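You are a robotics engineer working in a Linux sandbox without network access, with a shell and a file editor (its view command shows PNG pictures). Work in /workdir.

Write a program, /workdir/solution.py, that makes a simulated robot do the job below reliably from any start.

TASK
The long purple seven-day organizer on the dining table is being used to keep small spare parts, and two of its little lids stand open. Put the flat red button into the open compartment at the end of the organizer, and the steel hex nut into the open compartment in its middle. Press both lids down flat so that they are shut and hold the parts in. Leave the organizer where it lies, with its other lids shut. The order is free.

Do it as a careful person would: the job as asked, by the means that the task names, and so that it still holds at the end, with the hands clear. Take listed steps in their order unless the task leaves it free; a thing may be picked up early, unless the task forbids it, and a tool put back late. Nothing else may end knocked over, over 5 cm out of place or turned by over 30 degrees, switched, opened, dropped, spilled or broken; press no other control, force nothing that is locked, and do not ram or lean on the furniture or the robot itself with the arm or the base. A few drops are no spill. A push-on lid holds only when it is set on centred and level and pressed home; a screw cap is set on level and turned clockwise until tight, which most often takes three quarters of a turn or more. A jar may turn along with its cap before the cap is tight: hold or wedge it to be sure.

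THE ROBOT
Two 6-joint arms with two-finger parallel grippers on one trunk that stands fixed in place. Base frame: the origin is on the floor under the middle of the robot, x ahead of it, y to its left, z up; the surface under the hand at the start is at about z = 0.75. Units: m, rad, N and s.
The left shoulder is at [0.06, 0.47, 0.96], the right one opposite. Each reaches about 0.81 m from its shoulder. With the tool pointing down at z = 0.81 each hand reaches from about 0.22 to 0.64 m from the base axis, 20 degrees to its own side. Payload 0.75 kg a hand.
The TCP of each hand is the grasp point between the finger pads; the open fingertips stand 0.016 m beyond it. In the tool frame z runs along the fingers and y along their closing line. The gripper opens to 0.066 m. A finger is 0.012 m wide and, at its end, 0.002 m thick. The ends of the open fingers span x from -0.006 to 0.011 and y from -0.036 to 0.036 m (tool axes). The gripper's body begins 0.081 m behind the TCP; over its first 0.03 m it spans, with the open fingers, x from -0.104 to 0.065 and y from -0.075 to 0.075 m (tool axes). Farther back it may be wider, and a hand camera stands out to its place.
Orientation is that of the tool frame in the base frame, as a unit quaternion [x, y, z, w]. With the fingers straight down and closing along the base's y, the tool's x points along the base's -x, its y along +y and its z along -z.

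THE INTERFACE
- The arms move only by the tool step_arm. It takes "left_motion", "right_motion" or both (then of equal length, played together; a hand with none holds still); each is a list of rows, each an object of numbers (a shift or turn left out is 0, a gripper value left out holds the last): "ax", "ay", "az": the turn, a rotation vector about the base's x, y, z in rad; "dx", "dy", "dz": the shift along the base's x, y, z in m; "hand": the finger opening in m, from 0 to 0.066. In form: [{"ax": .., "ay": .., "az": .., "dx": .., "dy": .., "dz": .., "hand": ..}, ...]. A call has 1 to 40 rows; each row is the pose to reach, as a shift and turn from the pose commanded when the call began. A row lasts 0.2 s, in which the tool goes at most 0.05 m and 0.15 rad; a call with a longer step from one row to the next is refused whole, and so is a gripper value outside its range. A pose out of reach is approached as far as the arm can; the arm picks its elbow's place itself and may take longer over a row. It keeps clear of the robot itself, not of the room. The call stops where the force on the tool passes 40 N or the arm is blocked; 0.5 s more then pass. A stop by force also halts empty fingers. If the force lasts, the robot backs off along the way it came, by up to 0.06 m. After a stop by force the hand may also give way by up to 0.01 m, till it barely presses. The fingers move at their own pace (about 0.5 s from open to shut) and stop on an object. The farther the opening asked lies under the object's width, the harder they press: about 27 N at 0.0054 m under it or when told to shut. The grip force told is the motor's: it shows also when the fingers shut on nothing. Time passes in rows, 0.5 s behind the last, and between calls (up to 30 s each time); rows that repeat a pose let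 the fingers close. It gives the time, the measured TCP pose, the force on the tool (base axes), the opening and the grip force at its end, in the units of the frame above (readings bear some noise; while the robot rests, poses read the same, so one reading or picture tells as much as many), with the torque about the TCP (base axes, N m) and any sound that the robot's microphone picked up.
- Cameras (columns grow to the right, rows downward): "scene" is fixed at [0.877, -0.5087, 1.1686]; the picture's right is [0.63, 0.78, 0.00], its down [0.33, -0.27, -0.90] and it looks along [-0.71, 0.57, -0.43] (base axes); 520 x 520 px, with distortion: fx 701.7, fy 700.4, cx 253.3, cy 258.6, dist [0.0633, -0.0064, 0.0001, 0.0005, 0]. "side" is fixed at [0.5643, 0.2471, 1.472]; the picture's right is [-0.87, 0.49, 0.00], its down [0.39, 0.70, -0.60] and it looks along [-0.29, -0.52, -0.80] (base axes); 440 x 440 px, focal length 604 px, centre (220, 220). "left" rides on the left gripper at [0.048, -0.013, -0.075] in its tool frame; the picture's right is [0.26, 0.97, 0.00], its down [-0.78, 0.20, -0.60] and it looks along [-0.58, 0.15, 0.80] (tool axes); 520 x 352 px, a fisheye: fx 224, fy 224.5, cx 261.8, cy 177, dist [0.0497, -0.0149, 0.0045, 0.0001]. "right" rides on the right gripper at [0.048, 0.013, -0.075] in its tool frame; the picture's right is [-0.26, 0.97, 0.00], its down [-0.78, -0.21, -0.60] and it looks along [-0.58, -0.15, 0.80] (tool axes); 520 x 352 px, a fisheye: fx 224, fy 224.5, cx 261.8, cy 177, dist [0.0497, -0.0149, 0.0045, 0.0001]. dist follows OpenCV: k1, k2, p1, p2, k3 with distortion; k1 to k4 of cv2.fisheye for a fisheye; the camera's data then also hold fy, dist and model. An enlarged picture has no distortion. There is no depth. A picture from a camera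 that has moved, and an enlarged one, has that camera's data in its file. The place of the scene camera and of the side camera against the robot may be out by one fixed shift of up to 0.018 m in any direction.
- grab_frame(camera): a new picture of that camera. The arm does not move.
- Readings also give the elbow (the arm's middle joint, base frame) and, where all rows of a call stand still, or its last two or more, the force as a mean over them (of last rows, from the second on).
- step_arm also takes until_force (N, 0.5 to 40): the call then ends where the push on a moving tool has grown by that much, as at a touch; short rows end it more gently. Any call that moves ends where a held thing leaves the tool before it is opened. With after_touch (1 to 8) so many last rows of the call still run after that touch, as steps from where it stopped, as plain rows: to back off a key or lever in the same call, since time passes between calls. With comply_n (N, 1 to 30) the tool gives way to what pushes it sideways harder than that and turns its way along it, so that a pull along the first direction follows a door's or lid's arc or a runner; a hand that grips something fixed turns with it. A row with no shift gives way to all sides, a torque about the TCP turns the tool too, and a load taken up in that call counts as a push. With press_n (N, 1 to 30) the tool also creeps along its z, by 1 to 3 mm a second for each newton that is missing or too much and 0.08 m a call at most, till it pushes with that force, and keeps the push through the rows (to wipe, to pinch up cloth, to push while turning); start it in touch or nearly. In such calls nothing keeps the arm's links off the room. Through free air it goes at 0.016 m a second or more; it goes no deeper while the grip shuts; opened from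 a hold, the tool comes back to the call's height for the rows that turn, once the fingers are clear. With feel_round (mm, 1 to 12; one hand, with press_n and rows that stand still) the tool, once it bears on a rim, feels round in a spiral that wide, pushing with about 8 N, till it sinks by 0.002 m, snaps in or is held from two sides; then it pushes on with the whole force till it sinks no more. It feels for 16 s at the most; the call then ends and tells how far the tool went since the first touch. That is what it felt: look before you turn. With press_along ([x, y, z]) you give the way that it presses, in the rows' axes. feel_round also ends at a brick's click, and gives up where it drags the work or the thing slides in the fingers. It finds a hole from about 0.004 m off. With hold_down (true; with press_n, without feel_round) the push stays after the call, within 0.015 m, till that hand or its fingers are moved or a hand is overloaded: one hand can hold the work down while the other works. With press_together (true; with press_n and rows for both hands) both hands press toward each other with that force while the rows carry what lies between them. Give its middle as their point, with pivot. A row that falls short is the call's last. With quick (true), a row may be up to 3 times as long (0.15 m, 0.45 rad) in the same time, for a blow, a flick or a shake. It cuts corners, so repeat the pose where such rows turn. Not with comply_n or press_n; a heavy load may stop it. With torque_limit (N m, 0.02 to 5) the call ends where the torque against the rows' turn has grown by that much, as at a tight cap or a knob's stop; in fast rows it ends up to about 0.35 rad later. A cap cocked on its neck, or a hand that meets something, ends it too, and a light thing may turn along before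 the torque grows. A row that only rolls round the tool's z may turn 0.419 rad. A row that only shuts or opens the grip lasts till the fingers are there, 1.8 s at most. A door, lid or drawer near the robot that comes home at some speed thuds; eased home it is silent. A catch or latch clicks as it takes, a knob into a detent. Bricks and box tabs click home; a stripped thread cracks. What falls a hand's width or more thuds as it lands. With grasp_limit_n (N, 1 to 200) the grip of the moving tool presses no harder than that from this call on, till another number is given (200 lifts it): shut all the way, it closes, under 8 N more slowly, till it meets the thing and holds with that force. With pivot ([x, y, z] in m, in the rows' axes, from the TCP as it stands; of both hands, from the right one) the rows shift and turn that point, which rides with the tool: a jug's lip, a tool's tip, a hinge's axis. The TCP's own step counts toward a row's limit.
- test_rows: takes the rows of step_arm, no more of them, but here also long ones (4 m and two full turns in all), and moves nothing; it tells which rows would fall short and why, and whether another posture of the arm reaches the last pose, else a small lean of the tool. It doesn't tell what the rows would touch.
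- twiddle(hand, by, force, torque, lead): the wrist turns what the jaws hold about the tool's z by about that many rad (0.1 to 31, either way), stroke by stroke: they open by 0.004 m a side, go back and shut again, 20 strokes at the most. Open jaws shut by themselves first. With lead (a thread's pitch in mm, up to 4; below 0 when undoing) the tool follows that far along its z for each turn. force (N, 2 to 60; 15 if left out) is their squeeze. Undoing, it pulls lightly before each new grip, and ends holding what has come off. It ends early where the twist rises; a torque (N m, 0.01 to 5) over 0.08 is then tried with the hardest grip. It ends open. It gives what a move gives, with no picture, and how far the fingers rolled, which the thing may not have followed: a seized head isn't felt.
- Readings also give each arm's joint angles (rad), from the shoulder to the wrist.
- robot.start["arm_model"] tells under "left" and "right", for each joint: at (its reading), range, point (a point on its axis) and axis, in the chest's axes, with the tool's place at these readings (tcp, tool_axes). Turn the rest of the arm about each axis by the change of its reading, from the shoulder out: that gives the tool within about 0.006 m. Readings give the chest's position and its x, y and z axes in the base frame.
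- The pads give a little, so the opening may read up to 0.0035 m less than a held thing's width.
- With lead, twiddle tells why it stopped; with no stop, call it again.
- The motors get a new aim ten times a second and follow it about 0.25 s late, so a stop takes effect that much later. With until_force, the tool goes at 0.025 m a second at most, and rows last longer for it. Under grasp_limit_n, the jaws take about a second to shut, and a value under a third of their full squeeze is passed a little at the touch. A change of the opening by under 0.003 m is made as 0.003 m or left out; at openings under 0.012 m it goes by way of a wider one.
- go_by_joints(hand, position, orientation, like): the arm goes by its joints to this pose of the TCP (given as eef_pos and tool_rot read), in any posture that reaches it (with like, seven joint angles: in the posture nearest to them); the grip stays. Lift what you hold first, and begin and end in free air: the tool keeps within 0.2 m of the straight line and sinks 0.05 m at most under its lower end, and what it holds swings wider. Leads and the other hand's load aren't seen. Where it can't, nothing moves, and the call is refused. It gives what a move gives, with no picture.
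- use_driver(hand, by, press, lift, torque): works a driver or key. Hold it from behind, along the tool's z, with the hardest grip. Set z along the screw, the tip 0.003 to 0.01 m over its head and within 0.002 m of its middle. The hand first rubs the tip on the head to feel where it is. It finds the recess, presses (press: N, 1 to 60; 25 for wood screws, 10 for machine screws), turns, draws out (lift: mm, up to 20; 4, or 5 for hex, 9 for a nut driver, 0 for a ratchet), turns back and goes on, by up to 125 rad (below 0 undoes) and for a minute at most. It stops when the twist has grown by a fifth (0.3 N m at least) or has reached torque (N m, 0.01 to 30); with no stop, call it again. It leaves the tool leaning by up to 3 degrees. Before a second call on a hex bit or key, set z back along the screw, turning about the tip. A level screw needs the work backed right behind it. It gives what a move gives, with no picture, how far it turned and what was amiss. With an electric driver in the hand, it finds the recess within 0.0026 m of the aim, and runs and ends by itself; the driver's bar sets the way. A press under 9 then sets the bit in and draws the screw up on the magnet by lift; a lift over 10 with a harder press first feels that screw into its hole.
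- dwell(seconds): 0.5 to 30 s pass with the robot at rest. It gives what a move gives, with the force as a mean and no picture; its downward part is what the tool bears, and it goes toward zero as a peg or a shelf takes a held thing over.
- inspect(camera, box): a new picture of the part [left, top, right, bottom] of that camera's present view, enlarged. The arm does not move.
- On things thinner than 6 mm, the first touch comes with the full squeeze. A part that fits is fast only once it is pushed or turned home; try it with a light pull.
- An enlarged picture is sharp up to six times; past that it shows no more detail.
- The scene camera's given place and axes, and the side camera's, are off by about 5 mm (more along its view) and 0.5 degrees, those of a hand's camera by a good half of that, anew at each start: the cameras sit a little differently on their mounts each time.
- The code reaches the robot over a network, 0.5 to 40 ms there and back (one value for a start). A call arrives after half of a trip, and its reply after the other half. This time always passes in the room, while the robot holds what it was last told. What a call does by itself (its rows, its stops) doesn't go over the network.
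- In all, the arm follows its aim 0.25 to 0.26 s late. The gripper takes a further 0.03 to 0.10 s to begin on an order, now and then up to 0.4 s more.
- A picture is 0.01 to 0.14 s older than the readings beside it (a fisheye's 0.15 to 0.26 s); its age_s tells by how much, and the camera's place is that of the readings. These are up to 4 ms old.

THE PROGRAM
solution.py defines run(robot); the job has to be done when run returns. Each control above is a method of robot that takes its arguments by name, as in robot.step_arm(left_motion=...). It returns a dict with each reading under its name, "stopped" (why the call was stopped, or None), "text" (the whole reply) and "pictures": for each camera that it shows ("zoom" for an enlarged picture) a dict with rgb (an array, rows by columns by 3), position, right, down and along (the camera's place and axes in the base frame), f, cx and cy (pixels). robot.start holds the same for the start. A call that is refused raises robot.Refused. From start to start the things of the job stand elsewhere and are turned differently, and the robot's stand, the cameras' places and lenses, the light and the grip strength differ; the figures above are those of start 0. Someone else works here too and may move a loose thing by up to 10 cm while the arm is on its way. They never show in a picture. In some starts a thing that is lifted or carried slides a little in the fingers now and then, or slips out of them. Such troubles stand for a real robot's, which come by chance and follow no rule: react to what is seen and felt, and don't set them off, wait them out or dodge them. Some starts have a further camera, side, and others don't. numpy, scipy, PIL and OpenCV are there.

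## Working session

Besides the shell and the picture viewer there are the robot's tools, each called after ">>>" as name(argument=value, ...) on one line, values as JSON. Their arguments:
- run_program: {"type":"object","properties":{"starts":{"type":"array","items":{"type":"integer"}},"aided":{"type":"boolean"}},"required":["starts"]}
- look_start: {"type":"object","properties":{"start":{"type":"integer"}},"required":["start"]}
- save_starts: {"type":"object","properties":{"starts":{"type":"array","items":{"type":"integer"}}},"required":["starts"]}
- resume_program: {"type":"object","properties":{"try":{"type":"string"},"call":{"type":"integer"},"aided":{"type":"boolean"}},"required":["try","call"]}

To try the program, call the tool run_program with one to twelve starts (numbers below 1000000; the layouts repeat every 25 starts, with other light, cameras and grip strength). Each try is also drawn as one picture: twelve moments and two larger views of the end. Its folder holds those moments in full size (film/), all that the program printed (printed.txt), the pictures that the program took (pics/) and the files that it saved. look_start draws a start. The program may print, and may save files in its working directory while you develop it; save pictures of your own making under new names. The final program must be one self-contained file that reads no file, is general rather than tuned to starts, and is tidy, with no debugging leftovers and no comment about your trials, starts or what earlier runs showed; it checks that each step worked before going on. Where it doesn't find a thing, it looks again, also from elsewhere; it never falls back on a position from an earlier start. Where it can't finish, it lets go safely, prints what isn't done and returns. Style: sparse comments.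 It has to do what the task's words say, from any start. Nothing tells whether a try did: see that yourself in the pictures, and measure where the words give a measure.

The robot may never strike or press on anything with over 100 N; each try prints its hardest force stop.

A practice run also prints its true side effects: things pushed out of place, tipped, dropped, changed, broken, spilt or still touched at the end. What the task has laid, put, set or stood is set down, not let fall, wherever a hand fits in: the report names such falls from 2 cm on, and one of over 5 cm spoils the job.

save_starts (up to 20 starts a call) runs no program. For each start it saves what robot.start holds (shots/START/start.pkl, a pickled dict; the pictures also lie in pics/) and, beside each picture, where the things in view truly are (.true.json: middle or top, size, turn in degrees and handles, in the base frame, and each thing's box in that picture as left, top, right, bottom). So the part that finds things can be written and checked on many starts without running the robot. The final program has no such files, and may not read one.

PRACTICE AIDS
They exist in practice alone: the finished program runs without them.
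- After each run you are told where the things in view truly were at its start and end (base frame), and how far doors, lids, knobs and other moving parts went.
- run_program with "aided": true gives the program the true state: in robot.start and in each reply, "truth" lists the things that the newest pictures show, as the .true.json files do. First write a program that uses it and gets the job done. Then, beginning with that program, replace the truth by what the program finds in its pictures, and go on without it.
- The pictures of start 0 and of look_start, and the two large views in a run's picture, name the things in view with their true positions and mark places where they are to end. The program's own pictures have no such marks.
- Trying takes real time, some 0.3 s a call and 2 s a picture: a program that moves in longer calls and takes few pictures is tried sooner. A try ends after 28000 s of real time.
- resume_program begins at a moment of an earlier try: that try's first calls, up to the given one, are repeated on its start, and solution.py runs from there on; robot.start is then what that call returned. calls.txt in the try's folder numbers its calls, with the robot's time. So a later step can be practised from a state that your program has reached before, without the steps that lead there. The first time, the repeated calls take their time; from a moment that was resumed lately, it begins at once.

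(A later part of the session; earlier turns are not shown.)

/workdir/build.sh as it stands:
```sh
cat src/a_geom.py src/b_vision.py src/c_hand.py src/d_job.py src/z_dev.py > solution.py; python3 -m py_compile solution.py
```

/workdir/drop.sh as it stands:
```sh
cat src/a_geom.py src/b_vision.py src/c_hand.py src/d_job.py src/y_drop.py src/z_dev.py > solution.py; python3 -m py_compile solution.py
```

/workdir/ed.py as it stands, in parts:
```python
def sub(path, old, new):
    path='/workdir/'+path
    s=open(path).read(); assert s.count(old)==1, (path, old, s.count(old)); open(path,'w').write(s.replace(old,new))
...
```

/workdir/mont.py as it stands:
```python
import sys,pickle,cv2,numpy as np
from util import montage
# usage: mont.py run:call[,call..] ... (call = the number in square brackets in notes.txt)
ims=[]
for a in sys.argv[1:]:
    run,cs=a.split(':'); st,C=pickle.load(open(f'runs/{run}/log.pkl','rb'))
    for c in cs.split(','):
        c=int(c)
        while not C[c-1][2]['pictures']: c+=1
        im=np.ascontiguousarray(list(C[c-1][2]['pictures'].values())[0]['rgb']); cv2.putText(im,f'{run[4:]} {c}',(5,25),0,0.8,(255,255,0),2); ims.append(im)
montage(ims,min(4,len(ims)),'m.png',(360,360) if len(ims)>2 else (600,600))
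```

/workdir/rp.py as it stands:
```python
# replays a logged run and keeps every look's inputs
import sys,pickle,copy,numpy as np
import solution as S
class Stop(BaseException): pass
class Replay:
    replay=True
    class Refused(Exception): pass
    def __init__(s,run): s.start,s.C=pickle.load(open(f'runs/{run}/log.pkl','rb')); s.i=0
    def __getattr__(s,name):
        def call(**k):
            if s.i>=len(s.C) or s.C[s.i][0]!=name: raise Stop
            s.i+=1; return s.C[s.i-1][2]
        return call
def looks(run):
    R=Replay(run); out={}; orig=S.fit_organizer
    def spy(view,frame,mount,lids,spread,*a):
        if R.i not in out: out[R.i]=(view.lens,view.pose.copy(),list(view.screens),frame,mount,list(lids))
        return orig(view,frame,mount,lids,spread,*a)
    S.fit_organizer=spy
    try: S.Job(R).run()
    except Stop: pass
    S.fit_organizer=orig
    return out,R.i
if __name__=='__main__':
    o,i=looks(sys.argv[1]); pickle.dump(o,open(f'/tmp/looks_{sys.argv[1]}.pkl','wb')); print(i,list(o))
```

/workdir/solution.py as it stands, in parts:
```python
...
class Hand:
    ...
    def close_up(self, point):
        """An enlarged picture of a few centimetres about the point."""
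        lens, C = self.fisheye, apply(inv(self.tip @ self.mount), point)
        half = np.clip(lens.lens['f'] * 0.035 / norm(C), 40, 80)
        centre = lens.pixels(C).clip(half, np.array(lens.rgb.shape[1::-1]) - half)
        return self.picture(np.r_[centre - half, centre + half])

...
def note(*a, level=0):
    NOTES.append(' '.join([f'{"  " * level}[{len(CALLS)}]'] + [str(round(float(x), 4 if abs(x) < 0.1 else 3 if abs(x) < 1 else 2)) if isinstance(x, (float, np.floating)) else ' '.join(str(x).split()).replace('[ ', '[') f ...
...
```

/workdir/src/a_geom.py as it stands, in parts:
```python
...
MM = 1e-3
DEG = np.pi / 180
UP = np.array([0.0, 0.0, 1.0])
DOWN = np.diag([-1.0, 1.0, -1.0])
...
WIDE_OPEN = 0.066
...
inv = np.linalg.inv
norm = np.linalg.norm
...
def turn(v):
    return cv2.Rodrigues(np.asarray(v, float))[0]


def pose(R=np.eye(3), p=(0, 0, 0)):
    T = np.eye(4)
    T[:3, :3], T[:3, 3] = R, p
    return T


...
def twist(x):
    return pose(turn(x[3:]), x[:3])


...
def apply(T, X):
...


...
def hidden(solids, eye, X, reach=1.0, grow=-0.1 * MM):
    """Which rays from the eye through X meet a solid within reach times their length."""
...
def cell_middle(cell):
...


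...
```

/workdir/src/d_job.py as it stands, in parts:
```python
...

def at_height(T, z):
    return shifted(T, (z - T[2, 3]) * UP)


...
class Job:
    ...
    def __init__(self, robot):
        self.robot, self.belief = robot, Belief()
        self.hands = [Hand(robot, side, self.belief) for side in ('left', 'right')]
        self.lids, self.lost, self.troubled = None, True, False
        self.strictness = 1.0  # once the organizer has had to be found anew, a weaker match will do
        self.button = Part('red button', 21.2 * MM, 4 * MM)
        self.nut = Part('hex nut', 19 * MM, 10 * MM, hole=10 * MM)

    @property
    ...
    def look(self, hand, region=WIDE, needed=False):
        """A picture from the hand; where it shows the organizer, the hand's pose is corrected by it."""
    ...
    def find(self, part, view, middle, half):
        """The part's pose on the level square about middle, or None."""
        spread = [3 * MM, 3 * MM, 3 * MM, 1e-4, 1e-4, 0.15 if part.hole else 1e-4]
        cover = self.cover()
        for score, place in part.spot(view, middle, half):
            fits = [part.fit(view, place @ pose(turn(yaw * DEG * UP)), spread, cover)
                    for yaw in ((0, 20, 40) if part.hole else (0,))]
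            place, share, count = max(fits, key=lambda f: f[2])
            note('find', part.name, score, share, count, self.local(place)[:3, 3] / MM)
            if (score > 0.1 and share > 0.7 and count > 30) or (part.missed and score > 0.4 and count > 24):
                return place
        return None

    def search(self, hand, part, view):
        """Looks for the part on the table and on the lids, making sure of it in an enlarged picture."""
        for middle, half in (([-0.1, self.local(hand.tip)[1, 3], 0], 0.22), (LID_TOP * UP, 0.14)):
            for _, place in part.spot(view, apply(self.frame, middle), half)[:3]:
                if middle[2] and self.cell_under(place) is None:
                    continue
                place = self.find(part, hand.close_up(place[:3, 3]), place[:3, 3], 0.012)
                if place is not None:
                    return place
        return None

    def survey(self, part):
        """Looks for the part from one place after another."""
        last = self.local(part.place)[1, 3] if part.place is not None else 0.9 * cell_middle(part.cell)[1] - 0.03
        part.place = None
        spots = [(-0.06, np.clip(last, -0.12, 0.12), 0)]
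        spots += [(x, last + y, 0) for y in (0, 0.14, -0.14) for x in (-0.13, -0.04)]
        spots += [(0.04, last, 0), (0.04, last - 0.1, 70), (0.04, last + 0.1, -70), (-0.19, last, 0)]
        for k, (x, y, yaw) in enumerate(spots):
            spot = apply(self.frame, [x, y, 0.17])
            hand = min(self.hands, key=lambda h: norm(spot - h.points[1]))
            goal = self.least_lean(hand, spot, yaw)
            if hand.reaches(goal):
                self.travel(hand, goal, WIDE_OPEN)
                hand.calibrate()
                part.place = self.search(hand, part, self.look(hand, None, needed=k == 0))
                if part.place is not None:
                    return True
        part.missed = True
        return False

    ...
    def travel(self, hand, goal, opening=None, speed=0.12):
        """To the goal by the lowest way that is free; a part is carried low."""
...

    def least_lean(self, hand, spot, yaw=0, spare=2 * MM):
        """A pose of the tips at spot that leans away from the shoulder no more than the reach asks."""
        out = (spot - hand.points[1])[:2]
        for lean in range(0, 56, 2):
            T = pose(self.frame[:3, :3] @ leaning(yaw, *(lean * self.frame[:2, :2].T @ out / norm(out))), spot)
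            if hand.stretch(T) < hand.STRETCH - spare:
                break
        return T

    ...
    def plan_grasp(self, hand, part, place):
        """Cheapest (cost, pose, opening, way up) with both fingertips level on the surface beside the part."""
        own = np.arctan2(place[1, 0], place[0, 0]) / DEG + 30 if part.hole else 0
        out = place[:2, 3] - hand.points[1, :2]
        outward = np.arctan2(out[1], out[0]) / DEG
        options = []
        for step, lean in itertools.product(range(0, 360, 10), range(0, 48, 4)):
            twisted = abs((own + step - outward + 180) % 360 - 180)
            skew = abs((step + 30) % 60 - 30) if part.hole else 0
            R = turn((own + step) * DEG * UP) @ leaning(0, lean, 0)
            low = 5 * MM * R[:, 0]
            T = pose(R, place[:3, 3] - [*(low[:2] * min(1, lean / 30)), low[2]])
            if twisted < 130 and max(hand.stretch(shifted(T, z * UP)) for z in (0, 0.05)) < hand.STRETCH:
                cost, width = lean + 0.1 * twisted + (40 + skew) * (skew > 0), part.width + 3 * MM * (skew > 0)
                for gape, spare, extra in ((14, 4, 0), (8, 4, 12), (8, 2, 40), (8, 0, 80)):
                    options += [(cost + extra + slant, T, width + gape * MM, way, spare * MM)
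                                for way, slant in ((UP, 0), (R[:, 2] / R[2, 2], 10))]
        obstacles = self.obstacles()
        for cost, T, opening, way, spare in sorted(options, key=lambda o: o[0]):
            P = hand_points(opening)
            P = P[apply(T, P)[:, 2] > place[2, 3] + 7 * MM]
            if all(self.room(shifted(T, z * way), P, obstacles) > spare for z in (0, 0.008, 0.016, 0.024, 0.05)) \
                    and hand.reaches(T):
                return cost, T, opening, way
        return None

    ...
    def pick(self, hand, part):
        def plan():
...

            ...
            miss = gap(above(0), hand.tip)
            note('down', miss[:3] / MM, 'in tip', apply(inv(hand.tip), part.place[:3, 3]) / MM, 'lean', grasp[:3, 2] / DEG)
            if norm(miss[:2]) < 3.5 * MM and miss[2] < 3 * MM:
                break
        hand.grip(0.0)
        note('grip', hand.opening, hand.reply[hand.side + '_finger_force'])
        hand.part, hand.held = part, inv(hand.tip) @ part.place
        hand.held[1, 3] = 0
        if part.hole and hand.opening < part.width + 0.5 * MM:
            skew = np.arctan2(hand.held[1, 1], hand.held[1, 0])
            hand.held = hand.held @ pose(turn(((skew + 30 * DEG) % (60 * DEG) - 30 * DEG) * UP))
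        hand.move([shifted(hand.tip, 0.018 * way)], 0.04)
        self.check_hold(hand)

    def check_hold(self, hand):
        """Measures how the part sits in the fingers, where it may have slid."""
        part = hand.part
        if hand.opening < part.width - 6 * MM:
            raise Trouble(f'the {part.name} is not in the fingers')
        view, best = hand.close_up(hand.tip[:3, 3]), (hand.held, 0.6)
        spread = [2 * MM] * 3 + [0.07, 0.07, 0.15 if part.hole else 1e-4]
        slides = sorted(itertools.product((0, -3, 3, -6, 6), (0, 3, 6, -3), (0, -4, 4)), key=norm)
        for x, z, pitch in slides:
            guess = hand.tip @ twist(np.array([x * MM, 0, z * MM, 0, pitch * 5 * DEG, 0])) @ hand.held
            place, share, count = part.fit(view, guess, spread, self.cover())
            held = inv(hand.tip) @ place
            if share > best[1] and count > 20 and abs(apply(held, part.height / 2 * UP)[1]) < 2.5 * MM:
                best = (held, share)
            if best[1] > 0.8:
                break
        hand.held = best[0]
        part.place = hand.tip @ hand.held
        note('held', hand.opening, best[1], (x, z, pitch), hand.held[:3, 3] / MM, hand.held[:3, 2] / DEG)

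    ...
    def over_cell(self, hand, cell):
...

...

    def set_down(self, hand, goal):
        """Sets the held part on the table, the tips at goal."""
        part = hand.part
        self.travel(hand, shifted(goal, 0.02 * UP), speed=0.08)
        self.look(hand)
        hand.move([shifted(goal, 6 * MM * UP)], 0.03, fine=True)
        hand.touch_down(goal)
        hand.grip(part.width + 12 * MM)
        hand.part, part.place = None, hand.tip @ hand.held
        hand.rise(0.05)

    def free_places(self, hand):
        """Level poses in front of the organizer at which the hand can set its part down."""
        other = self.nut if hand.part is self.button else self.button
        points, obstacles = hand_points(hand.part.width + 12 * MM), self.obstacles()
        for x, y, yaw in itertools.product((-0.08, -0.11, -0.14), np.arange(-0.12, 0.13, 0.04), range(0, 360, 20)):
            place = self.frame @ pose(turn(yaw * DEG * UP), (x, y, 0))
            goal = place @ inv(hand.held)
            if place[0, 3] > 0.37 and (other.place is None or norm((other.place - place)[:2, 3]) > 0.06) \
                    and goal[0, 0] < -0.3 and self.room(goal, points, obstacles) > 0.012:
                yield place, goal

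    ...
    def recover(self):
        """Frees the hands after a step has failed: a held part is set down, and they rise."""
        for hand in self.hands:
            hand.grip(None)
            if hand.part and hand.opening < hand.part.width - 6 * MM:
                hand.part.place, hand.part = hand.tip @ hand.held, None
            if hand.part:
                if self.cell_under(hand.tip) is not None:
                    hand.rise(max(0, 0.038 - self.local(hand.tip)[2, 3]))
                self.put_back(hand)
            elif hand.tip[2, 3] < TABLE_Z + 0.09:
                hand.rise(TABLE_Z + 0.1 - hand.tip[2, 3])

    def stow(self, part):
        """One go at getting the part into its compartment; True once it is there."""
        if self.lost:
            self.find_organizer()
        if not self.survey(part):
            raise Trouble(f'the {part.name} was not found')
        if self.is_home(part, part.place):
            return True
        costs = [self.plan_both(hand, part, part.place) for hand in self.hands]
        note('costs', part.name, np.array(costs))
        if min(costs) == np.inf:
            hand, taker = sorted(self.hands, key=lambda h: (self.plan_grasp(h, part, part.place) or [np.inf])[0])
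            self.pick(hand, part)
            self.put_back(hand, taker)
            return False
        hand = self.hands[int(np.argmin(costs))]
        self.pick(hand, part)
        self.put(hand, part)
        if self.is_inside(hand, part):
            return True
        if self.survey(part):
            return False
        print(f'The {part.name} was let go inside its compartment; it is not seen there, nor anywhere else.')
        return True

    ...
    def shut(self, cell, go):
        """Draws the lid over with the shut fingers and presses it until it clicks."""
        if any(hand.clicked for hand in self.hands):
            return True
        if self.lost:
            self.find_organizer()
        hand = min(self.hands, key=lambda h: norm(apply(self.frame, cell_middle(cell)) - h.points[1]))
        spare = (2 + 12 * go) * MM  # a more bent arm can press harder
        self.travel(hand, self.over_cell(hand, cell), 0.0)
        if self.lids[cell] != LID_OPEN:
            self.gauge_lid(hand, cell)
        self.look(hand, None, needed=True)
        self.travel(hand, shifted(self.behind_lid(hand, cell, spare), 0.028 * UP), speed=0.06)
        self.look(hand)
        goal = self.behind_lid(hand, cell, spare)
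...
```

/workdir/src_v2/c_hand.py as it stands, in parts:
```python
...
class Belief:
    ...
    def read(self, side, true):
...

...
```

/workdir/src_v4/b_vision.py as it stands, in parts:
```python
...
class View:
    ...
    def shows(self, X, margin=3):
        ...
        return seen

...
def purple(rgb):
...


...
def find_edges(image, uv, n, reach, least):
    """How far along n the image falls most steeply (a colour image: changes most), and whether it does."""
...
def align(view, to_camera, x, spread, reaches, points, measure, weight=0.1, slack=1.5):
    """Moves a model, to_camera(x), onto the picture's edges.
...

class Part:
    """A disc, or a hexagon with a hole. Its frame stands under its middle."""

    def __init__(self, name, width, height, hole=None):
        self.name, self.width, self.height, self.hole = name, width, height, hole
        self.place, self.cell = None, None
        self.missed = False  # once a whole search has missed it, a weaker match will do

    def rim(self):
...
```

>>> run_program(starts=[2,15,17,19])

```text
start 2: the program ran to its end; ended at 644 s after 899 calls; force stops 0; side effects: none; picture: runs/014_start2/film.png
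truly, at the start (base frame, m): lost button middle [0.345, 0.035, 0.752], turned -51.0 degrees; sunday cell of the evening pill organizer top [0.46, -0.014, 0.752], turned -90.0 degrees; hex nut middle [0.377, -0.213, 0.755], turned -174.0 degrees; wednesday cell of the evening pill organizer top [0.46, -0.122, 0.752], turned -90.0 degrees; sunday lid of the evening pill organizer middle [0.495, -0.014, 0.802], turned to 110.0 degrees (shut 0.0, open 110.0); wednesday lid of the evening pill organizer middle [0.495, -0.122, 0.802], turned to 110.0 degrees (shut 0.0, open 110.0); saturday lid of the evening pill organizer middle [0.455, -0.23, 0.776], turned to -0.0 degrees (shut 0.0, open 110.0); friday lid of the evening pill organizer middle [0.455, -0.194, 0.776], turned to -0.0 degrees (shut 0.0, open 110.0); thursday lid of the evening pill organizer middle [0.455, -0.158, 0.776], turned to -0.0 degrees (shut 0.0, open 110.0); fork middle [0.45, -0.402, 0.752], turned 0.0 degrees; evening pill organizer middle [0.46, -0.122, 0.762], turned -90.0 degrees; tuesday lid of the evening pill organizer middle [0.455, -0.086, 0.776], turned to -0.0 degrees (shut 0.0, open 110.0); monday lid of the evening pill organizer middle [0.455, -0.05, 0.776], turned to -0.0 degrees (shut 0.0, open 110.0); apple middle [0.653, -0.122, 0.788], turned -91.0 degrees; apple middle [0.71, -0.19, 0.782], turned -78.0 degrees; fruit bowl middle [0.7, -0.15, 0.788], turned -90.0 degrees
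truly, at the end (base frame, m): lost button middle [0.459, -0.014, 0.755], turned -20.0 degrees; sunday cell of the evening pill organizer top [0.457, -0.013, 0.752], turned -89.0 degrees; hex nut middle [0.465, -0.129, 0.763], turned -18.0 degrees; wednesday cell of the evening pill organizer top [0.458, -0.121, 0.752], turned -89.0 degrees; sunday lid of the evening pill organizer middle [0.452, -0.013, 0.776], turned to -0.0 degrees (shut 0.0, open 110.0); wednesday lid of the evening pill organizer middle [0.493, -0.121, 0.802], turned to 110.0 degrees (shut 0.0, open 110.0); saturday lid of the evening pill organizer middle [0.454, -0.229, 0.776], turned to -0.0 degrees (shut 0.0, open 110.0); friday lid of the evening pill organizer middle [0.454, -0.193, 0.776], turned to -0.0 degrees (shut 0.0, open 110.0); fork middle [0.45, -0.402, 0.752], turned 0.0 degrees; thursday lid of the evening pill organizer middle [0.453, -0.157, 0.776], turned to -0.0 degrees (shut 0.0, open 110.0); evening pill organizer middle [0.458, -0.121, 0.762], turned -89.0 degrees; tuesday lid of the evening pill organizer middle [0.453, -0.085, 0.776], turned to -0.0 degrees (shut 0.0, open 110.0); bunch of keys middle [0.57, 0.25, 0.753], turned -90.0 degrees; monday lid of the evening pill organizer middle [0.452, -0.049, 0.776], turned to -0.0 degrees (shut 0.0, open 110.0); sausage middle [0.511, -0.6, 0.767]; dinner plate middle [0.51, -0.602, 0.763], turned -90.0 degrees
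truly, parts that move: sunday lid of the evening pill organizer turns from 0 (shut) to 110 (open) degrees: 110 at the start, -0 to 110 on the way, -0 at the end; wednesday lid of the evening pill organizer turns from 0 (shut) to 110 (open) degrees: 110 at the start, 110 to 110 on the way, 110 at the end; saturday lid of the evening pill organizer turns from 0 (shut) to 110 (open) degrees: -0 at the start, -0 to -0 on the way, -0 at the end; friday lid of the evening pill organizer turns from 0 (shut) to 110 (open) degrees: -0 at the start, -0 to -0 on the way, -0 at the end; thursday lid of the evening pill organizer turns from 0 (shut) to 110 (open) degrees: -0 at the start, -0 to -0 on the way, -0 at the end; tuesday lid of the evening pill organizer turns from 0 (shut) to 110 (open) degrees: -0 at the start, -0 to -0 on the way, -0 at the end; monday lid of the evening pill organizer turns from 0 (shut) to 110 (open) degrees: -0 at the start, -0 to -0 on the way, -0 at the end
A step failed: the red button is not where it was seen
TEST DROP red button [-33.6 108.9  39.9]
A step failed: test drop
TEST DROP hex nut [-20.6  -0.6  37. ]
A step failed: test drop
A step failed: the hex nut was not found
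A step failed: the hex nut was not found
A step failed: the hex nut was not found
A step failed: the hex nut was not found
A step failed: the hex nut was not found
A step failed: the hex nut was not found
A step failed: the hex nut was not found
A step failed: the hex nut was not found
A step failed: the hex nut was not found
Not done: the hex nut is not in its compartment, and the lid is left open.

start 15: the program ran to its end; ended at 738 s after 846 calls; force stops 0; side effects: none; picture: runs/014_start15/film.png
truly, at the start (base frame, m): lost button middle [0.426, 0.046, 0.752], turned 12.0 degrees; sunday cell of the evening pill organizer top [0.51, 0.047, 0.752], turned -90.0 degrees; hex nut middle [0.467, -0.223, 0.755], turned -81.0 degrees; wednesday cell of the evening pill organizer top [0.51, -0.061, 0.752], turned -90.0 degrees; sunday lid of the evening pill organizer middle [0.545, 0.047, 0.802], turned to 110.0 degrees (shut 0.0, open 110.0); wednesday lid of the evening pill organizer middle [0.545, -0.061, 0.802], turned to 110.0 degrees (shut 0.0, open 110.0); monday lid of the evening pill organizer middle [0.505, 0.011, 0.776], turned to -0.0 degrees (shut 0.0, open 110.0); tuesday lid of the evening pill organizer middle [0.505, -0.025, 0.776], turned to -0.0 degrees (shut 0.0, open 110.0); saturday lid of the evening pill organizer middle [0.505, -0.169, 0.776], turned to -0.0 degrees (shut 0.0, open 110.0); friday lid of the evening pill organizer middle [0.505, -0.133, 0.776], turned to -0.0 degrees (shut 0.0, open 110.0); thursday lid of the evening pill organizer middle [0.505, -0.097, 0.776], turned to -0.0 degrees (shut 0.0, open 110.0); evening pill organizer middle [0.51, -0.061, 0.762], turned -90.0 degrees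; fork middle [0.5, -0.341, 0.752], turned 0.0 degrees; bunch of keys middle [0.62, 0.25, 0.753], turned -90.0 degrees
truly, at the end (base frame, m): lost button middle [0.505, 0.045, 0.755], turned 93.0 degrees; sunday cell of the evening pill organizer top [0.506, 0.048, 0.752], turned -89.0 degrees; hex nut middle [0.448, -0.077, 0.76], turned 87.0 degrees; wednesday cell of the evening pill organizer top [0.507, -0.06, 0.752], turned -89.0 degrees; sunday lid of the evening pill organizer middle [0.501, 0.048, 0.776], turned to -0.0 degrees (shut 0.0, open 110.0); wednesday lid of the evening pill organizer middle [0.542, -0.06, 0.802], turned to 110.0 degrees (shut 0.0, open 110.0); fork middle [0.5, -0.341, 0.752], turned 0.0 degrees; saturday lid of the evening pill organizer middle [0.503, -0.168, 0.776], turned to -0.0 degrees (shut 0.0, open 110.0); friday lid of the evening pill organizer middle [0.503, -0.132, 0.776], turned to -0.0 degrees (shut 0.0, open 110.0); thursday lid of the evening pill organizer middle [0.503, -0.096, 0.776], turned to -0.0 degrees (shut 0.0, open 110.0); sausage middle [0.561, -0.539, 0.767]; dinner plate middle [0.56, -0.541, 0.763], turned -90.0 degrees; bunch of keys middle [0.62, 0.25, 0.753], turned -90.0 degrees; evening pill organizer middle [0.507, -0.06, 0.762], turned -89.0 degrees; tuesday lid of the evening pill organizer middle [0.502, -0.024, 0.776], turned to -0.0 degrees (shut 0.0, open 110.0); monday lid of the evening pill organizer middle [0.502, 0.012, 0.776], turned to -0.0 degrees (shut 0.0, open 110.0)
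truly, parts that move: sunday lid of the evening pill organizer turns from 0 (shut) to 110 (open) degrees: 110 at the start, -0 to 110 on the way, -0 at the end; wednesday lid of the evening pill organizer turns from 0 (shut) to 110 (open) degrees: 110 at the start, 110 to 110 on the way, 110 at the end; monday lid of the evening pill organizer turns from 0 (shut) to 110 (open) degrees: -0 at the start, -0 to -0 on the way, -0 at the end; tuesday lid of the evening pill organizer turns from 0 (shut) to 110 (open) degrees: -0 at the start, -0 to -0 on the way, -0 at the end; saturday lid of the evening pill organizer turns from 0 (shut) to 110 (open) degrees: -0 at the start, -0 to -0 on the way, -0 at the end; friday lid of the evening pill organizer turns from 0 (shut) to 110 (open) degrees: -0 at the start, -0 to -0 on the way, -0 at the end; thursday lid of the evening pill organizer turns from 0 (shut) to 110 (open) degrees: -0 at the start, -0 to -0 on the way, -0 at the end
TEST DROP red button [-28.3 108.4  39.6]
A step failed: test drop
TEST DROP hex nut [-24.1   0.6  37.9]
A step failed: test drop
A step failed: the hex nut was not found
A step failed: the hex nut was not found
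A step failed: the hex nut was not found
A step failed: the hex nut was not found
A step failed: the hex nut was not found
A step failed: the hex nut was not found
A step failed: the hex nut was not found
A step failed: the hex nut was not found
A step failed: the hex nut was not found
Not done: the hex nut is not in its compartment, and the lid is left open.

start 17: the program ran to its end; ended at 169 s after 146 calls; force stops 0; side effects: none; picture: runs/014_start17/film.png
truly, at the start (base frame, m): lost button middle [0.439, 0.045, 0.752], turned 40.0 degrees; sunday cell of the evening pill organizer top [0.51, -0.023, 0.752], turned -90.0 degrees; hex nut middle [0.453, -0.212, 0.755], turned 85.0 degrees; wednesday cell of the evening pill organizer top [0.51, -0.131, 0.752], turned -90.0 degrees; sunday lid of the evening pill organizer middle [0.545, -0.023, 0.802], turned to 110.0 degrees (shut 0.0, open 110.0); wednesday lid of the evening pill organizer middle [0.545, -0.131, 0.802], turned to 110.0 degrees (shut 0.0, open 110.0); friday lid of the evening pill organizer middle [0.505, -0.203, 0.776], turned to -0.0 degrees (shut 0.0, open 110.0); saturday lid of the evening pill organizer middle [0.505, -0.239, 0.776], turned to -0.0 degrees (shut 0.0, open 110.0); thursday lid of the evening pill organizer middle [0.505, -0.167, 0.776], turned to -0.0 degrees (shut 0.0, open 110.0); tuesday lid of the evening pill organizer middle [0.505, -0.095, 0.776], turned to -0.0 degrees (shut 0.0, open 110.0); evening pill organizer middle [0.51, -0.131, 0.762], turned -90.0 degrees; monday lid of the evening pill organizer middle [0.505, -0.059, 0.776], turned to -0.0 degrees (shut 0.0, open 110.0); fork middle [0.5, -0.411, 0.752], turned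 0.0 degrees; apple middle [0.703, -0.122, 0.788], turned -91.0 degrees; fruit bowl middle [0.75, -0.15, 0.788], turned -90.0 degrees; apple middle [0.76, -0.19, 0.782], turned -78.0 degrees
truly, at the end (base frame, m): lost button middle [0.513, -0.022, 0.755], turned 72.0 degrees; sunday cell of the evening pill organizer top [0.506, -0.026, 0.752], turned -90.0 degrees; hex nut middle [0.508, -0.137, 0.758], turned 4.0 degrees; wednesday cell of the evening pill organizer top [0.506, -0.134, 0.752], turned -90.0 degrees; sunday lid of the evening pill organizer middle [0.501, -0.026, 0.776], turned to -0.0 degrees (shut 0.0, open 110.0); wednesday lid of the evening pill organizer middle [0.501, -0.134, 0.776], turned to -0.0 degrees (shut 0.0, open 110.0); saturday lid of the evening pill organizer middle [0.502, -0.242, 0.776], turned to -0.0 degrees (shut 0.0, open 110.0); friday lid of the evening pill organizer middle [0.502, -0.206, 0.776], turned to -0.0 degrees (shut 0.0, open 110.0); fork middle [0.5, -0.411, 0.752], turned 0.0 degrees; thursday lid of the evening pill organizer middle [0.502, -0.17, 0.776], turned to -0.0 degrees (shut 0.0, open 110.0); evening pill organizer middle [0.506, -0.134, 0.762], turned -90.0 degrees; tuesday lid of the evening pill organizer middle [0.501, -0.098, 0.776], turned to -0.0 degrees (shut 0.0, open 110.0); monday lid of the evening pill organizer middle [0.501, -0.062, 0.776], turned to -0.0 degrees (shut 0.0, open 110.0); bunch of keys middle [0.62, 0.25, 0.753], turned -90.0 degrees; sausage middle [0.561, -0.609, 0.767]; dinner plate middle [0.56, -0.611, 0.763], turned -90.0 degrees
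truly, parts that move: sunday lid of the evening pill organizer turns from 0 (shut) to 110 (open) degrees: 110 at the start, -0 to 110 on the way, -0 at the end; wednesday lid of the evening pill organizer turns from 0 (shut) to 110 (open) degrees: 110 at the start, -0 to 110 on the way, -0 at the end; friday lid of the evening pill organizer turns from 0 (shut) to 110 (open) degrees: -0 at the start, -0 to -0 on the way, -0 at the end; saturday lid of the evening pill organizer turns from 0 (shut) to 110 (open) degrees: -0 at the start, -0 to -0 on the way, -0 at the end; thursday lid of the evening pill organizer turns from 0 (shut) to 110 (open) degrees: -0 at the start, -0 to -0 on the way, -0 at the end; tuesday lid of the evening pill organizer turns from 0 (shut) to 110 (open) degrees: -0 at the start, -0 to -0 on the way, -0 at the end; monday lid of the evening pill organizer turns from 0 (shut) to 110 (open) degrees: -0 at the start, -0 to -0 on the way, -0 at the end
TEST DROP red button [-21.  107.5  39. ]
A step failed: test drop
TEST DROP hex nut [-28.2  -0.2  37.8]
A step failed: test drop

start 19: the program ran to its end; ended at 594 s after 815 calls; force stops 0; side effects: none; picture: runs/014_start19/film.png
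truly, at the start (base frame, m): lost button middle [0.383, -0.023, 0.752], turned -75.0 degrees; sunday cell of the evening pill organizer top [0.51, -0.056, 0.752], turned -90.0 degrees; hex nut middle [0.427, -0.28, 0.755], turned 151.0 degrees; wednesday cell of the evening pill organizer top [0.51, -0.164, 0.752], turned -90.0 degrees; sunday lid of the evening pill organizer middle [0.545, -0.056, 0.802], turned to 110.0 degrees (shut 0.0, open 110.0); wednesday lid of the evening pill organizer middle [0.545, -0.164, 0.802], turned to 110.0 degrees (shut 0.0, open 110.0); monday lid of the evening pill organizer middle [0.505, -0.092, 0.776], turned to -0.0 degrees (shut 0.0, open 110.0); tuesday lid of the evening pill organizer middle [0.505, -0.128, 0.776], turned to -0.0 degrees (shut 0.0, open 110.0); friday lid of the evening pill organizer middle [0.505, -0.236, 0.776], turned to -0.0 degrees (shut 0.0, open 110.0); thursday lid of the evening pill organizer middle [0.505, -0.2, 0.776], turned to -0.0 degrees (shut 0.0, open 110.0); saturday lid of the evening pill organizer middle [0.505, -0.272, 0.776], turned to -0.0 degrees (shut 0.0, open 110.0); evening pill organizer middle [0.51, -0.164, 0.762], turned -90.0 degrees; fork middle [0.5, -0.444, 0.752], turned 0.0 degrees; bunch of keys middle [0.62, 0.25, 0.753], turned -90.0 degrees; apple middle [0.703, -0.122, 0.788], turned -91.0 degrees
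truly, at the end (base frame, m): lost button middle [0.501, -0.054, 0.755], turned -34.0 degrees; sunday cell of the evening pill organizer top [0.509, -0.057, 0.752], turned -90.0 degrees; hex nut middle [0.443, -0.172, 0.76], turned -73.0 degrees; wednesday cell of the evening pill organizer top [0.509, -0.165, 0.752], turned -90.0 degrees; sunday lid of the evening pill organizer middle [0.504, -0.057, 0.776], turned to -0.0 degrees (shut 0.0, open 110.0); wednesday lid of the evening pill organizer middle [0.544, -0.165, 0.802], turned to 110.0 degrees (shut 0.0, open 110.0); saturday lid of the evening pill organizer middle [0.504, -0.273, 0.776], turned to -0.0 degrees (shut 0.0, open 110.0); friday lid of the evening pill organizer middle [0.504, -0.237, 0.776], turned to -0.0 degrees (shut 0.0, open 110.0); thursday lid of the evening pill organizer middle [0.504, -0.201, 0.776], turned to -0.0 degrees (shut 0.0, open 110.0); fork middle [0.5, -0.444, 0.752], turned 0.0 degrees; evening pill organizer middle [0.509, -0.165, 0.762], turned -90.0 degrees; tuesday lid of the evening pill organizer middle [0.504, -0.129, 0.776], turned to -0.0 degrees (shut 0.0, open 110.0); monday lid of the evening pill organizer middle [0.504, -0.093, 0.776], turned to -0.0 degrees (shut 0.0, open 110.0); bunch of keys middle [0.62, 0.25, 0.753], turned -90.0 degrees
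truly, parts that move: sunday lid of the evening pill organizer turns from 0 (shut) to 110 (open) degrees: 110 at the start, -0 to 110 on the way, -0 at the end; wednesday lid of the evening pill organizer turns from 0 (shut) to 110 (open) degrees: 110 at the start, 110 to 110 on the way, 110 at the end; monday lid of the evening pill organizer turns from 0 (shut) to 110 (open) degrees: -0 at the start, -0 to -0 on the way, -0 at the end; tuesday lid of the evening pill organizer turns from 0 (shut) to 110 (open) degrees: -0 at the start, -0 to -0 on the way, -0 at the end; friday lid of the evening pill organizer turns from 0 (shut) to 110 (open) degrees: -0 at the start, -0 to -0 on the way, -0 at the end; thursday lid of the evening pill organizer turns from 0 (shut) to 110 (open) degrees: -0 at the start, -0 to -0 on the way, -0 at the end; saturday lid of the evening pill organizer turns from 0 (shut) to 110 (open) degrees: -0 at the start, -0 to -0 on the way, -0 at the end
TEST DROP red button [ -8.6 108.9  40.2]
A step failed: test drop
TEST DROP hex nut [-24.   -0.4  37.5]
A step failed: test drop
A step failed: the hex nut was not found
A step failed: the hex nut was not found
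A step failed: the hex nut was not found
A step failed: the hex nut was not found
A step failed: the hex nut was not found
A step failed: the hex nut was not found
A step failed: the hex nut was not found
A step failed: the hex nut was not found
A step failed: the hex nut was not found
Not done: the hex nut is not in its compartment, and the lid is left open.
```

```bash
cd /workdir && for r in 2 15 19; do echo == $r; grep -n "DROP" runs/014_start$r/notes.txt | tail -1; awk '/DROP/{n++} n==2' runs/014_start$r/notes.txt | grep -v "^  " | cut -c1-120 | head -12; done
```

```text
== 2
258:[129] DROP -20.0
[129] DROP -20.0
[136] look right share 0.951 667 jump [1.5 -1.7 0.6] [0.1 0.4 0.2] tip [-57.9 -1.7 170.7]
[137] find hex nut 0.111 0.245 13 [11.8 -9.3 0.3]
[138] find hex nut 0.252 0.0 0 [8.5 123.5 0. ]
[139] find hex nut 0.0536 0.0 0 [9.8 31.1 0. ]
[140] find hex nut 0.145 0.403 29 [-0.5 -6.7 27.8]
[141] find hex nut 0.3 0.333 24 [-3.7 110.6 27.2]
[142] find hex nut 0.153 0.292 21 [-4.1 29.3 27.4]
[142] find hex nut 0.103 0.236 17 [-3.8 41.4 27.4]
[144] look right share 0.898 510 jump [4.1 0.6 2.1] [0. 1.1 -0.1] tip [-124.5 1.6 173.6]
[145] find hex nut 0.175 0.348 16 [15.3 -9. 0.7]
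[146] find hex nut 0.191 0.0 0 [15.2 45.4 -0. ]
== 15
221:[110] DROP -24.0
[110] DROP -24.0
[117] look right share 0.964 643 jump [0.7 -0.3 0.2] [-0. 0.1 0.1] tip [-59.5 0.5 163.7]
[118] find hex nut 0.079 0.264 19 [-58.1 -17.4 0.8]
[119] find hex nut 0.152 0.0 0 [9.5 45.8 -0. ]
[119] find hex nut 0.0773 0.0 0 [9.9 31.8 0. ]
[120] find hex nut 0.195 0.0 0 [10. 46.4 0. ]
[121] find hex nut 0.139 0.222 16 [-3.7 -33.3 27. ]
[124] look right share 0.93 530 jump [3.7 -0.1 2.1] [0.1 1. -0. ] tip [-125.5 -0.1 173.9]
[125] find hex nut 0.0873 0.222 16 [-54.2 -17.3 0.5]
[126] find hex nut 0.206 0.0 0 [14.6 45.9 0. ]
[126] find hex nut 0.0886 0.0 0 [14.5 31.3 0. ]
[127] find hex nut 0.186 0.0 0 [14.5 45.9 0. ]
== 19
161:[80] DROP -24.0
[80] DROP -24.0
[87] look right share 0.956 647 jump [2.6 -0.6 -0.4] [0.1 -0.2 0.2] tip [-57.8 -1.4 170.1]
[88] find hex nut 0.0795 0.0 0 [9.2 31.2 -0. ]
[89] find hex nut 0.221 0.0 0 [8.7 123.8 0. ]
[91] find hex nut 0.304 0.312 20 [-3.7 111.1 27.3]
[91] find hex nut 0.22 0.328 19 [-4.5 98. 27. ]
[92] find hex nut 0.123 0.347 25 [-3.4 27.9 26.9]
[94] look right share 0.891 506 jump [3.2 -0.5 2.9] [0.2 1. 0.1] tip [-126.7 -1.3 173.5]
[95] find hex nut 0.186 0.278 20 [-61.6 -6.7 -0. ]
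[96] find hex nut 0.169 0.0 0 [15.4 45.7 0. ]
[96] find hex nut 0.0911 0.0 0 [15.3 31.1 0. ]
[97] find hex nut 0.134 0.0 0 [15.1 -32.1 0. ]
```

```bash
cd /workdir && python3 mont.py 014_start2:136,137 014_start15:117,118 014_start19:87,95 014_start15:125 014_start2:145
```

```text
(no output)
```

View /workdir/m.png

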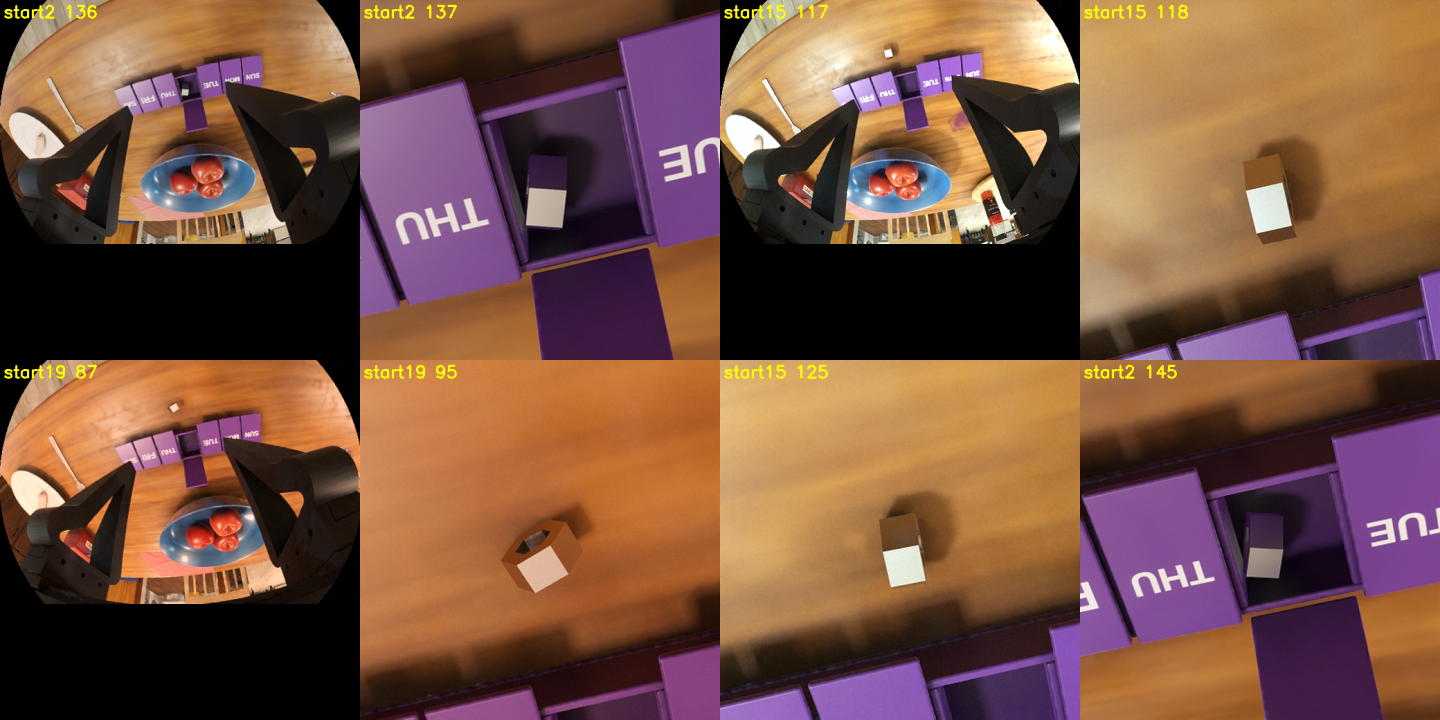

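```bash
cd /workdir && cp -r src src_v5 && cp solution.py /tmp/sol_before.py && cat > /tmp/e4.py <<'EOF'
import sys,re; sys.path.insert(0,'/workdir')
from ed import *
p='/workdir/src/b_vision.py'; s=open(p).read(); s=s[:s.index('class Part:')]+'''class Shape:
    """One way for a part to lie. The frame stands under its middle, with x across a pair of flats."""
    width = height = 0.0
    least = 0.0  # fingers that shut farther than this do not hold it
    period = 0  # degrees from one flat to the next; 0 where there are none
    colour, faintest = staticmethod(tint), 0.04

    def prism(self, angles, radius):
        return np.array([[radius * np.cos(a), radius * np.sin(a), z] for z in (0, self.height) for a in angles])

    def rim(self):
        return self.prism(np.arange(16) * np.pi / 8, self.width / 2)

    def polygon(self, width, side, count):
        """Points on a regular polygon on the top: place, direction, outward side."""
        rows = []
        for a in np.arange(0, 360, self.period) * DEG:
            out, along = np.array([np.cos(a), np.sin(a), 0]), np.array([-np.sin(a), np.cos(a), 0])
            rows += [np.r_[(out + t * along) * width / 2 + self.height * UP, along, side * out]
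                     for t in np.linspace(-0.78, 0.78, count) * np.tan(self.period / 2 * DEG)]
        return np.array(rows)

    @staticmethod
    def standing_out(face, around):
        """High where the face's samples agree with each other and differ from those around."""
        top = np.mean(face, 0)
        return np.sort(norm(top - around, axis=-1), 0)[1:7].mean(0) - 1.5 * norm(face - top, axis=-1).mean(0)

    def spot(self, view, middle, half):
        """Likely poses on the level square about middle, best first, as (score, pose)."""
        step = (0.5 if half < 0.05 else 1.0) * MM
        rgb, seen, X = view.plan(middle + self.height * UP, half + 0.016, step)
        image = cv2.GaussianBlur(self.colour(rgb), (0, 0), 0.5 * MM / step)

        def at(radius, a):
            return np.roll(image, (-round(radius * np.cos(a) / step), -round(radius * np.sin(a) / step)), (0, 1))

        border = int(0.016 / step)
        usable = np.pad(seen[border:-border, border:-border], border)
        usable &= cv2.blur(seen.astype(np.float32), (int(self.width / step),) * 2) > 0.8
        best, found = np.where(usable, self.score(at), 0), []
        while len(found) < 4 and best.max() > 0.04:
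            near = norm(X - X[np.unravel_index(np.argmax(best), best.shape)], axis=-1) < self.width * 0.7
            peak = X[near & (best > 0.7 * best.max())].mean(0)
            found.append((float(best.max()), pose(p=peak - self.height * UP)))
            best[near] = 0
        return found

    def refine(self, view, P, uv, n, offset, found, reach, size):
        return offset

    def fit(self, view, place, shift, tilt, cover):
        """Corrects the pose by the edges; shift and tilt are its doubt, cover are solids that may hide edges."""
        colour = self.colour(view.rgb)
        size = view.lens['f'] * MM / norm(place[:3, 3] - view.eye)

        def to_camera(x):
            return inv(view.pose) @ place @ twist(x)

        def points(x, reach):
            P = self.edges(inv(to_camera(x))[:3, 3])
            return P[view.shows(apply(to_camera(x), P[:, :3]))
                     & ~hidden(cover, view.eye, apply(place @ twist(x), P[:, :3]), grow=0.5 * MM)]

        def measure(P, uv, n, reach):
            offset, found = find_edges(colour, uv, n, reach, self.faintest)
            return self.refine(view, P, uv, n, offset, found, reach, size), found

        spread = [shift] * 3 + [tilt] * 2 + [0.15 if self.period else 1e-4]
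        reaches = [max(3, round(r * size)) for r in (2.2, 2.2, 1.5, 1.0, 1.0, 0.8)]
        x, _, share, count = align(view, to_camera, np.zeros(6), spread, reaches, points, measure,
                                   weight=0.3, slack=max(1.0, 0.35 * size))
        return place @ twist(x), share, count


class Button(Shape):
    width, height, least = 21.2 * MM, 4 * MM, 15 * MM
    colour, faintest = staticmethod(red), 0.015

    def edges(self, eye):
        a = np.arange(64) * np.pi / 32
        out = np.c_[np.cos(a), np.sin(a), 0 * a]
        z = np.where(out @ eye > self.width / 2, 0.7 * MM, self.height - 0.7 * MM)
        return np.c_[out * (self.width / 2 - 0.1 * MM) + z[:, None] * UP, np.cross(UP, out), out]

    def score(self, at):
        contrast = [at(self.width / 2 - 2.5 * MM, a) - at(self.width / 2 + 3 * MM, a) for a in CLOCK]
        return 2 * np.sort(contrast, 0)[1:7].mean(0)

    def refine(self, view, P, uv, n, offset, found, reach, size):
        if reach > 3:
            return offset
        extra, sharp = find_edges(view.rgb, uv + offset[:, None] * n, n, 1, 6)
        return offset + np.where(sharp, extra, 0)


class LyingNut(Shape):
    width, height, least, period = 19 * MM, 10 * MM, 13 * MM, 60
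    hole = 10 * MM

    def rim(self):
        return self.prism(CLOCK[1::2], self.width / 2 / np.cos(30 * DEG))

    def edges(self, eye):
        return np.vstack([self.polygon(self.width, 1, 8), self.polygon(self.hole, -1, 4)])

    def score(self, at):
        beside = (self.width / 2 + 1.7 * MM, self.hole / 2 - 1.7 * MM)
        return np.max([self.standing_out([at((self.width + self.hole) / 4, a) for a in yaw + CLOCK],
                                         [at(r, a) for a in yaw + CLOCK[::2] for r in beside])
                       for yaw in np.arange(0, 60, 15) * DEG], 0)

    def refine(self, view, P, uv, n, offset, found, reach, size):
        """A bright top spreads over both of its edges alike."""
        inner = found & ((P[:, :3] * P[:, 6:9]).sum(1) < 0)
        if min(inner.sum(), (found & ~inner).sum()) <= 8:
            return offset
        spill = np.average([np.median(offset[inner]), np.median(offset[found & ~inner])],
                           weights=[self.width, self.hole])
        return offset - np.clip(spill, -0.5 * size, 0.9 * size)


class StandingNut(Shape):
    """Known by the nearly square flat on top; the fingers may get it by its faces or by its corners."""
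    width, height, least, period = 22 * MM, 19 * MM, 5 * MM, 90

    def edges(self, eye):
        return self.polygon(10.5 * MM, 1, 12)

    def score(self, at):
        return self.standing_out([at(r, a) for r in (1 * MM, 3.3 * MM) for a in CLOCK[::2]],
                                 [at(9 * MM, a) for a in CLOCK])


class Part:
    def __init__(self, name, *shapes):
        self.name, self.shapes, self.shape = name, shapes, shapes[0]
        self.place, self.cell = None, None
        self.fell = False  # only a part that has fallen is looked for in its other shapes
        self.missed = False  # once a whole search has missed it, a weaker match will do
'''
open(p,'w').write(s)
sub('src/a_geom.py','UP = np.array','CLOCK = np.arange(12) * 30 * DEG\nUP = np.array')
J='src/d_job.py'
sub(J,"""        self.button = Part('red button', 21.2 * MM, 4 * MM)
        self.nut = Part('hex nut', 19 * MM, 10 * MM, hole=10 * MM)
""","""        self.button = Part('red button', Button())
        self.nut = Part('hex nut', LyingNut(), StandingNut())
""")
sub(J,"""        spread = [3 * MM, 3 * MM, 3 * MM, 1e-4, 1e-4, 0.15 if part.hole else 1e-4]
        cover = self.cover()
        for score, place in part.spot(view, middle, half):
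            fits = [part.fit(view, place @ pose(turn(yaw * DEG * UP)), spread, cover)
                    for yaw in ((0, 20, 40) if part.hole else (0,))]
""","""        shape, cover = part.shape, self.cover()
        for score, place in shape.spot(view, middle, half):
            fits = [shape.fit(view, place @ pose(turn(yaw * DEG * UP)), 3 * MM, 1e-4, cover)
                    for yaw in range(0, shape.period or 1, 20)]
""")
sub(J,"note('find', part.name,","note('find', type(shape).__name__,")
sub(J,"in part.spot(view, apply","in part.shape.spot(view, apply")
sub(J,"""                part.place = self.search(hand, part, self.look(hand, None, needed=k == 0))
                if part.place is not None:
                    return True
""","""                view = self.look(hand, None, needed=k == 0)
                for shape in part.shapes if part.fell else part.shapes[:1]:
                    part.shape = shape
                    part.place = self.search(hand, part, view)
                    if part.place is not None:
                        return True
""")
sub(J,"""        own = np.arctan2(place[1, 0], place[0, 0]) / DEG + 30 if part.hole else 0
""","""        period = part.shape.period
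        own = np.arctan2(place[1, 0], place[0, 0]) / DEG + 90 if period else 0
""")
sub(J,"skew = abs((step + 30) % 60 - 30) if part.hole else 0","skew = abs(folded(step, period)) if period else 0")
sub(J,"twisted = abs((own + step - outward + 180) % 360 - 180)","twisted = abs(folded(own + step - outward, 360))")
sub(J,"""                cost, width = lean + 0.1 * twisted + (40 + skew) * (skew > 0), part.width + 3 * MM * (skew > 0)
""","""                cost = lean + 0.1 * twisted + (40 + skew) * (skew > 0)
                width = part.width + 3 * MM * (skew > 0)
""")
sub(J,"""        if part.hole and hand.opening < part.width + 0.5 * MM:
            skew = np.arctan2(hand.held[1, 1], hand.held[1, 0])
            hand.held = hand.held @ pose(turn(((skew + 30 * DEG) % (60 * DEG) - 30 * DEG) * UP))
""","""        if part.shape.period and hand.opening < part.width + 0.5 * MM:
            skew = np.arctan2(hand.held[1, 1], hand.held[1, 0])
            hand.held = hand.held @ pose(turn(folded(skew, part.shape.period * DEG) * UP))
""")
sub(J,"if hand.opening < part.width - 6 * MM:","if hand.opening < part.shape.least:")
sub(J,"        spread = [2 * MM] * 3 + [0.07, 0.07, 0.15 if part.hole else 1e-4]\n","")
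sub(J,"part.fit(view, guess, spread, self.cover())","part.shape.fit(view, guess, 2 * MM, 0.07, self.cover())")
sub(J,"""            if hand.part and hand.opening < hand.part.width - 6 * MM:
                hand.part.place, hand.part = hand.tip @ hand.held, None
""","""            if hand.part and hand.opening < hand.part.shape.least:
                hand.part.place, hand.part.fell = hand.tip @ hand.held, True
                hand.part = None
""")
sub(J,"""    def set_down(self, hand, goal):
""",'''    def is_filled(self, cell):
        """Whether a thing of another colour lies in the compartment, however it has come to rest."""
        hand = self.nearest_hand(apply(self.frame, cell_middle(cell)))
        self.travel(hand, self.over_cell(hand, cell), WIDE_OPEN)
        self.look(hand, needed=True)
        mouth = self.frame @ pose(p=cell_middle(cell) + 23 * MM * UP)
        rgb, seen, X = hand.close_up(mouth[:3, 3]).plan(mouth[:3, 3], 0.025, MM)
        within = (np.abs(apply(inv(mouth), X)[..., :2]) < [18 * MM, 14 * MM]).all(-1)
        note('filled', (seen & within).sum(), (seen & within & (purple(rgb) < 0.02) & (rgb.max(-1) > 80)).sum())
        return (seen & within & (purple(rgb) < 0.02) & (rgb.max(-1) > 80)).sum() > 25

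    def set_down(self, hand, goal):
''')
sub(J,"""    def least_lean(self""","""    def nearest_hand(self, spot):
        return min(self.hands, key=lambda h: norm(spot - h.points[1]))

    def least_lean(self""")
sub(J,"hand = min(self.hands, key=lambda h: norm(spot - h.points[1]))\n            goal","hand = self.nearest_hand(spot)\n            goal")
sub(J,"hand = min(self.hands, key=lambda h: norm(apply(self.frame, cell_middle(cell)) - h.points[1]))","hand = self.nearest_hand(apply(self.frame, cell_middle(cell)))")
sub(J,"""        if not self.survey(part):
            raise""","""        if not self.survey(part):
            if part.fell and self.is_filled(part.cell):
                return True
            raise""")
sub(J,"""def at_height(T, z):""","""def folded(angle, period):
    return (angle + period / 2) % period - period / 2


def at_height(T, z):""")
p='/workdir/'+J; s=open(p).read(); s=re.sub(r'part\.(width|height|rim)\b',r'part.shape.\1',s); open(p,'w').write(s)
sub('src/y_drop.py','hand.part.width','hand.part.shape.width')
EOF
python3 /tmp/e4.py && sh build.sh && cat > eq.py <<'EOF'
# replays a log and compares the rows that the present code asks for with the logged ones
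import sys,pickle,numpy as np, solution as S
from rp import Replay, Stop
class R2(Replay):
    worst=0
    def __getattr__(s,name):
        f=Replay.__getattr__(s,name)
        def call(**k):
            r=f(**k); old=s.C[s.i-1][1]
            if name=='step_arm':
                a,b=[list(list(x.values())[0][-1].values()) for x in (k,old)]; R2.worst=max(R2.worst,np.abs(np.subtract(a,b)).max())
            return r
        return call
for run in sys.argv[1:]:
    R=R2(run)
    try: S.Job(R).run()
    except Stop: print('diverged')
    print(run,R.i,len(R.C),R2.worst)
EOF
export OMP_NUM_THREADS=1 OPENBLAS_NUM_THREADS=1; python3 eq.py 013_start20
```

```text
A step failed: the red button is not where it was seen
013_start20 138 138 0.0002559195557275487
```

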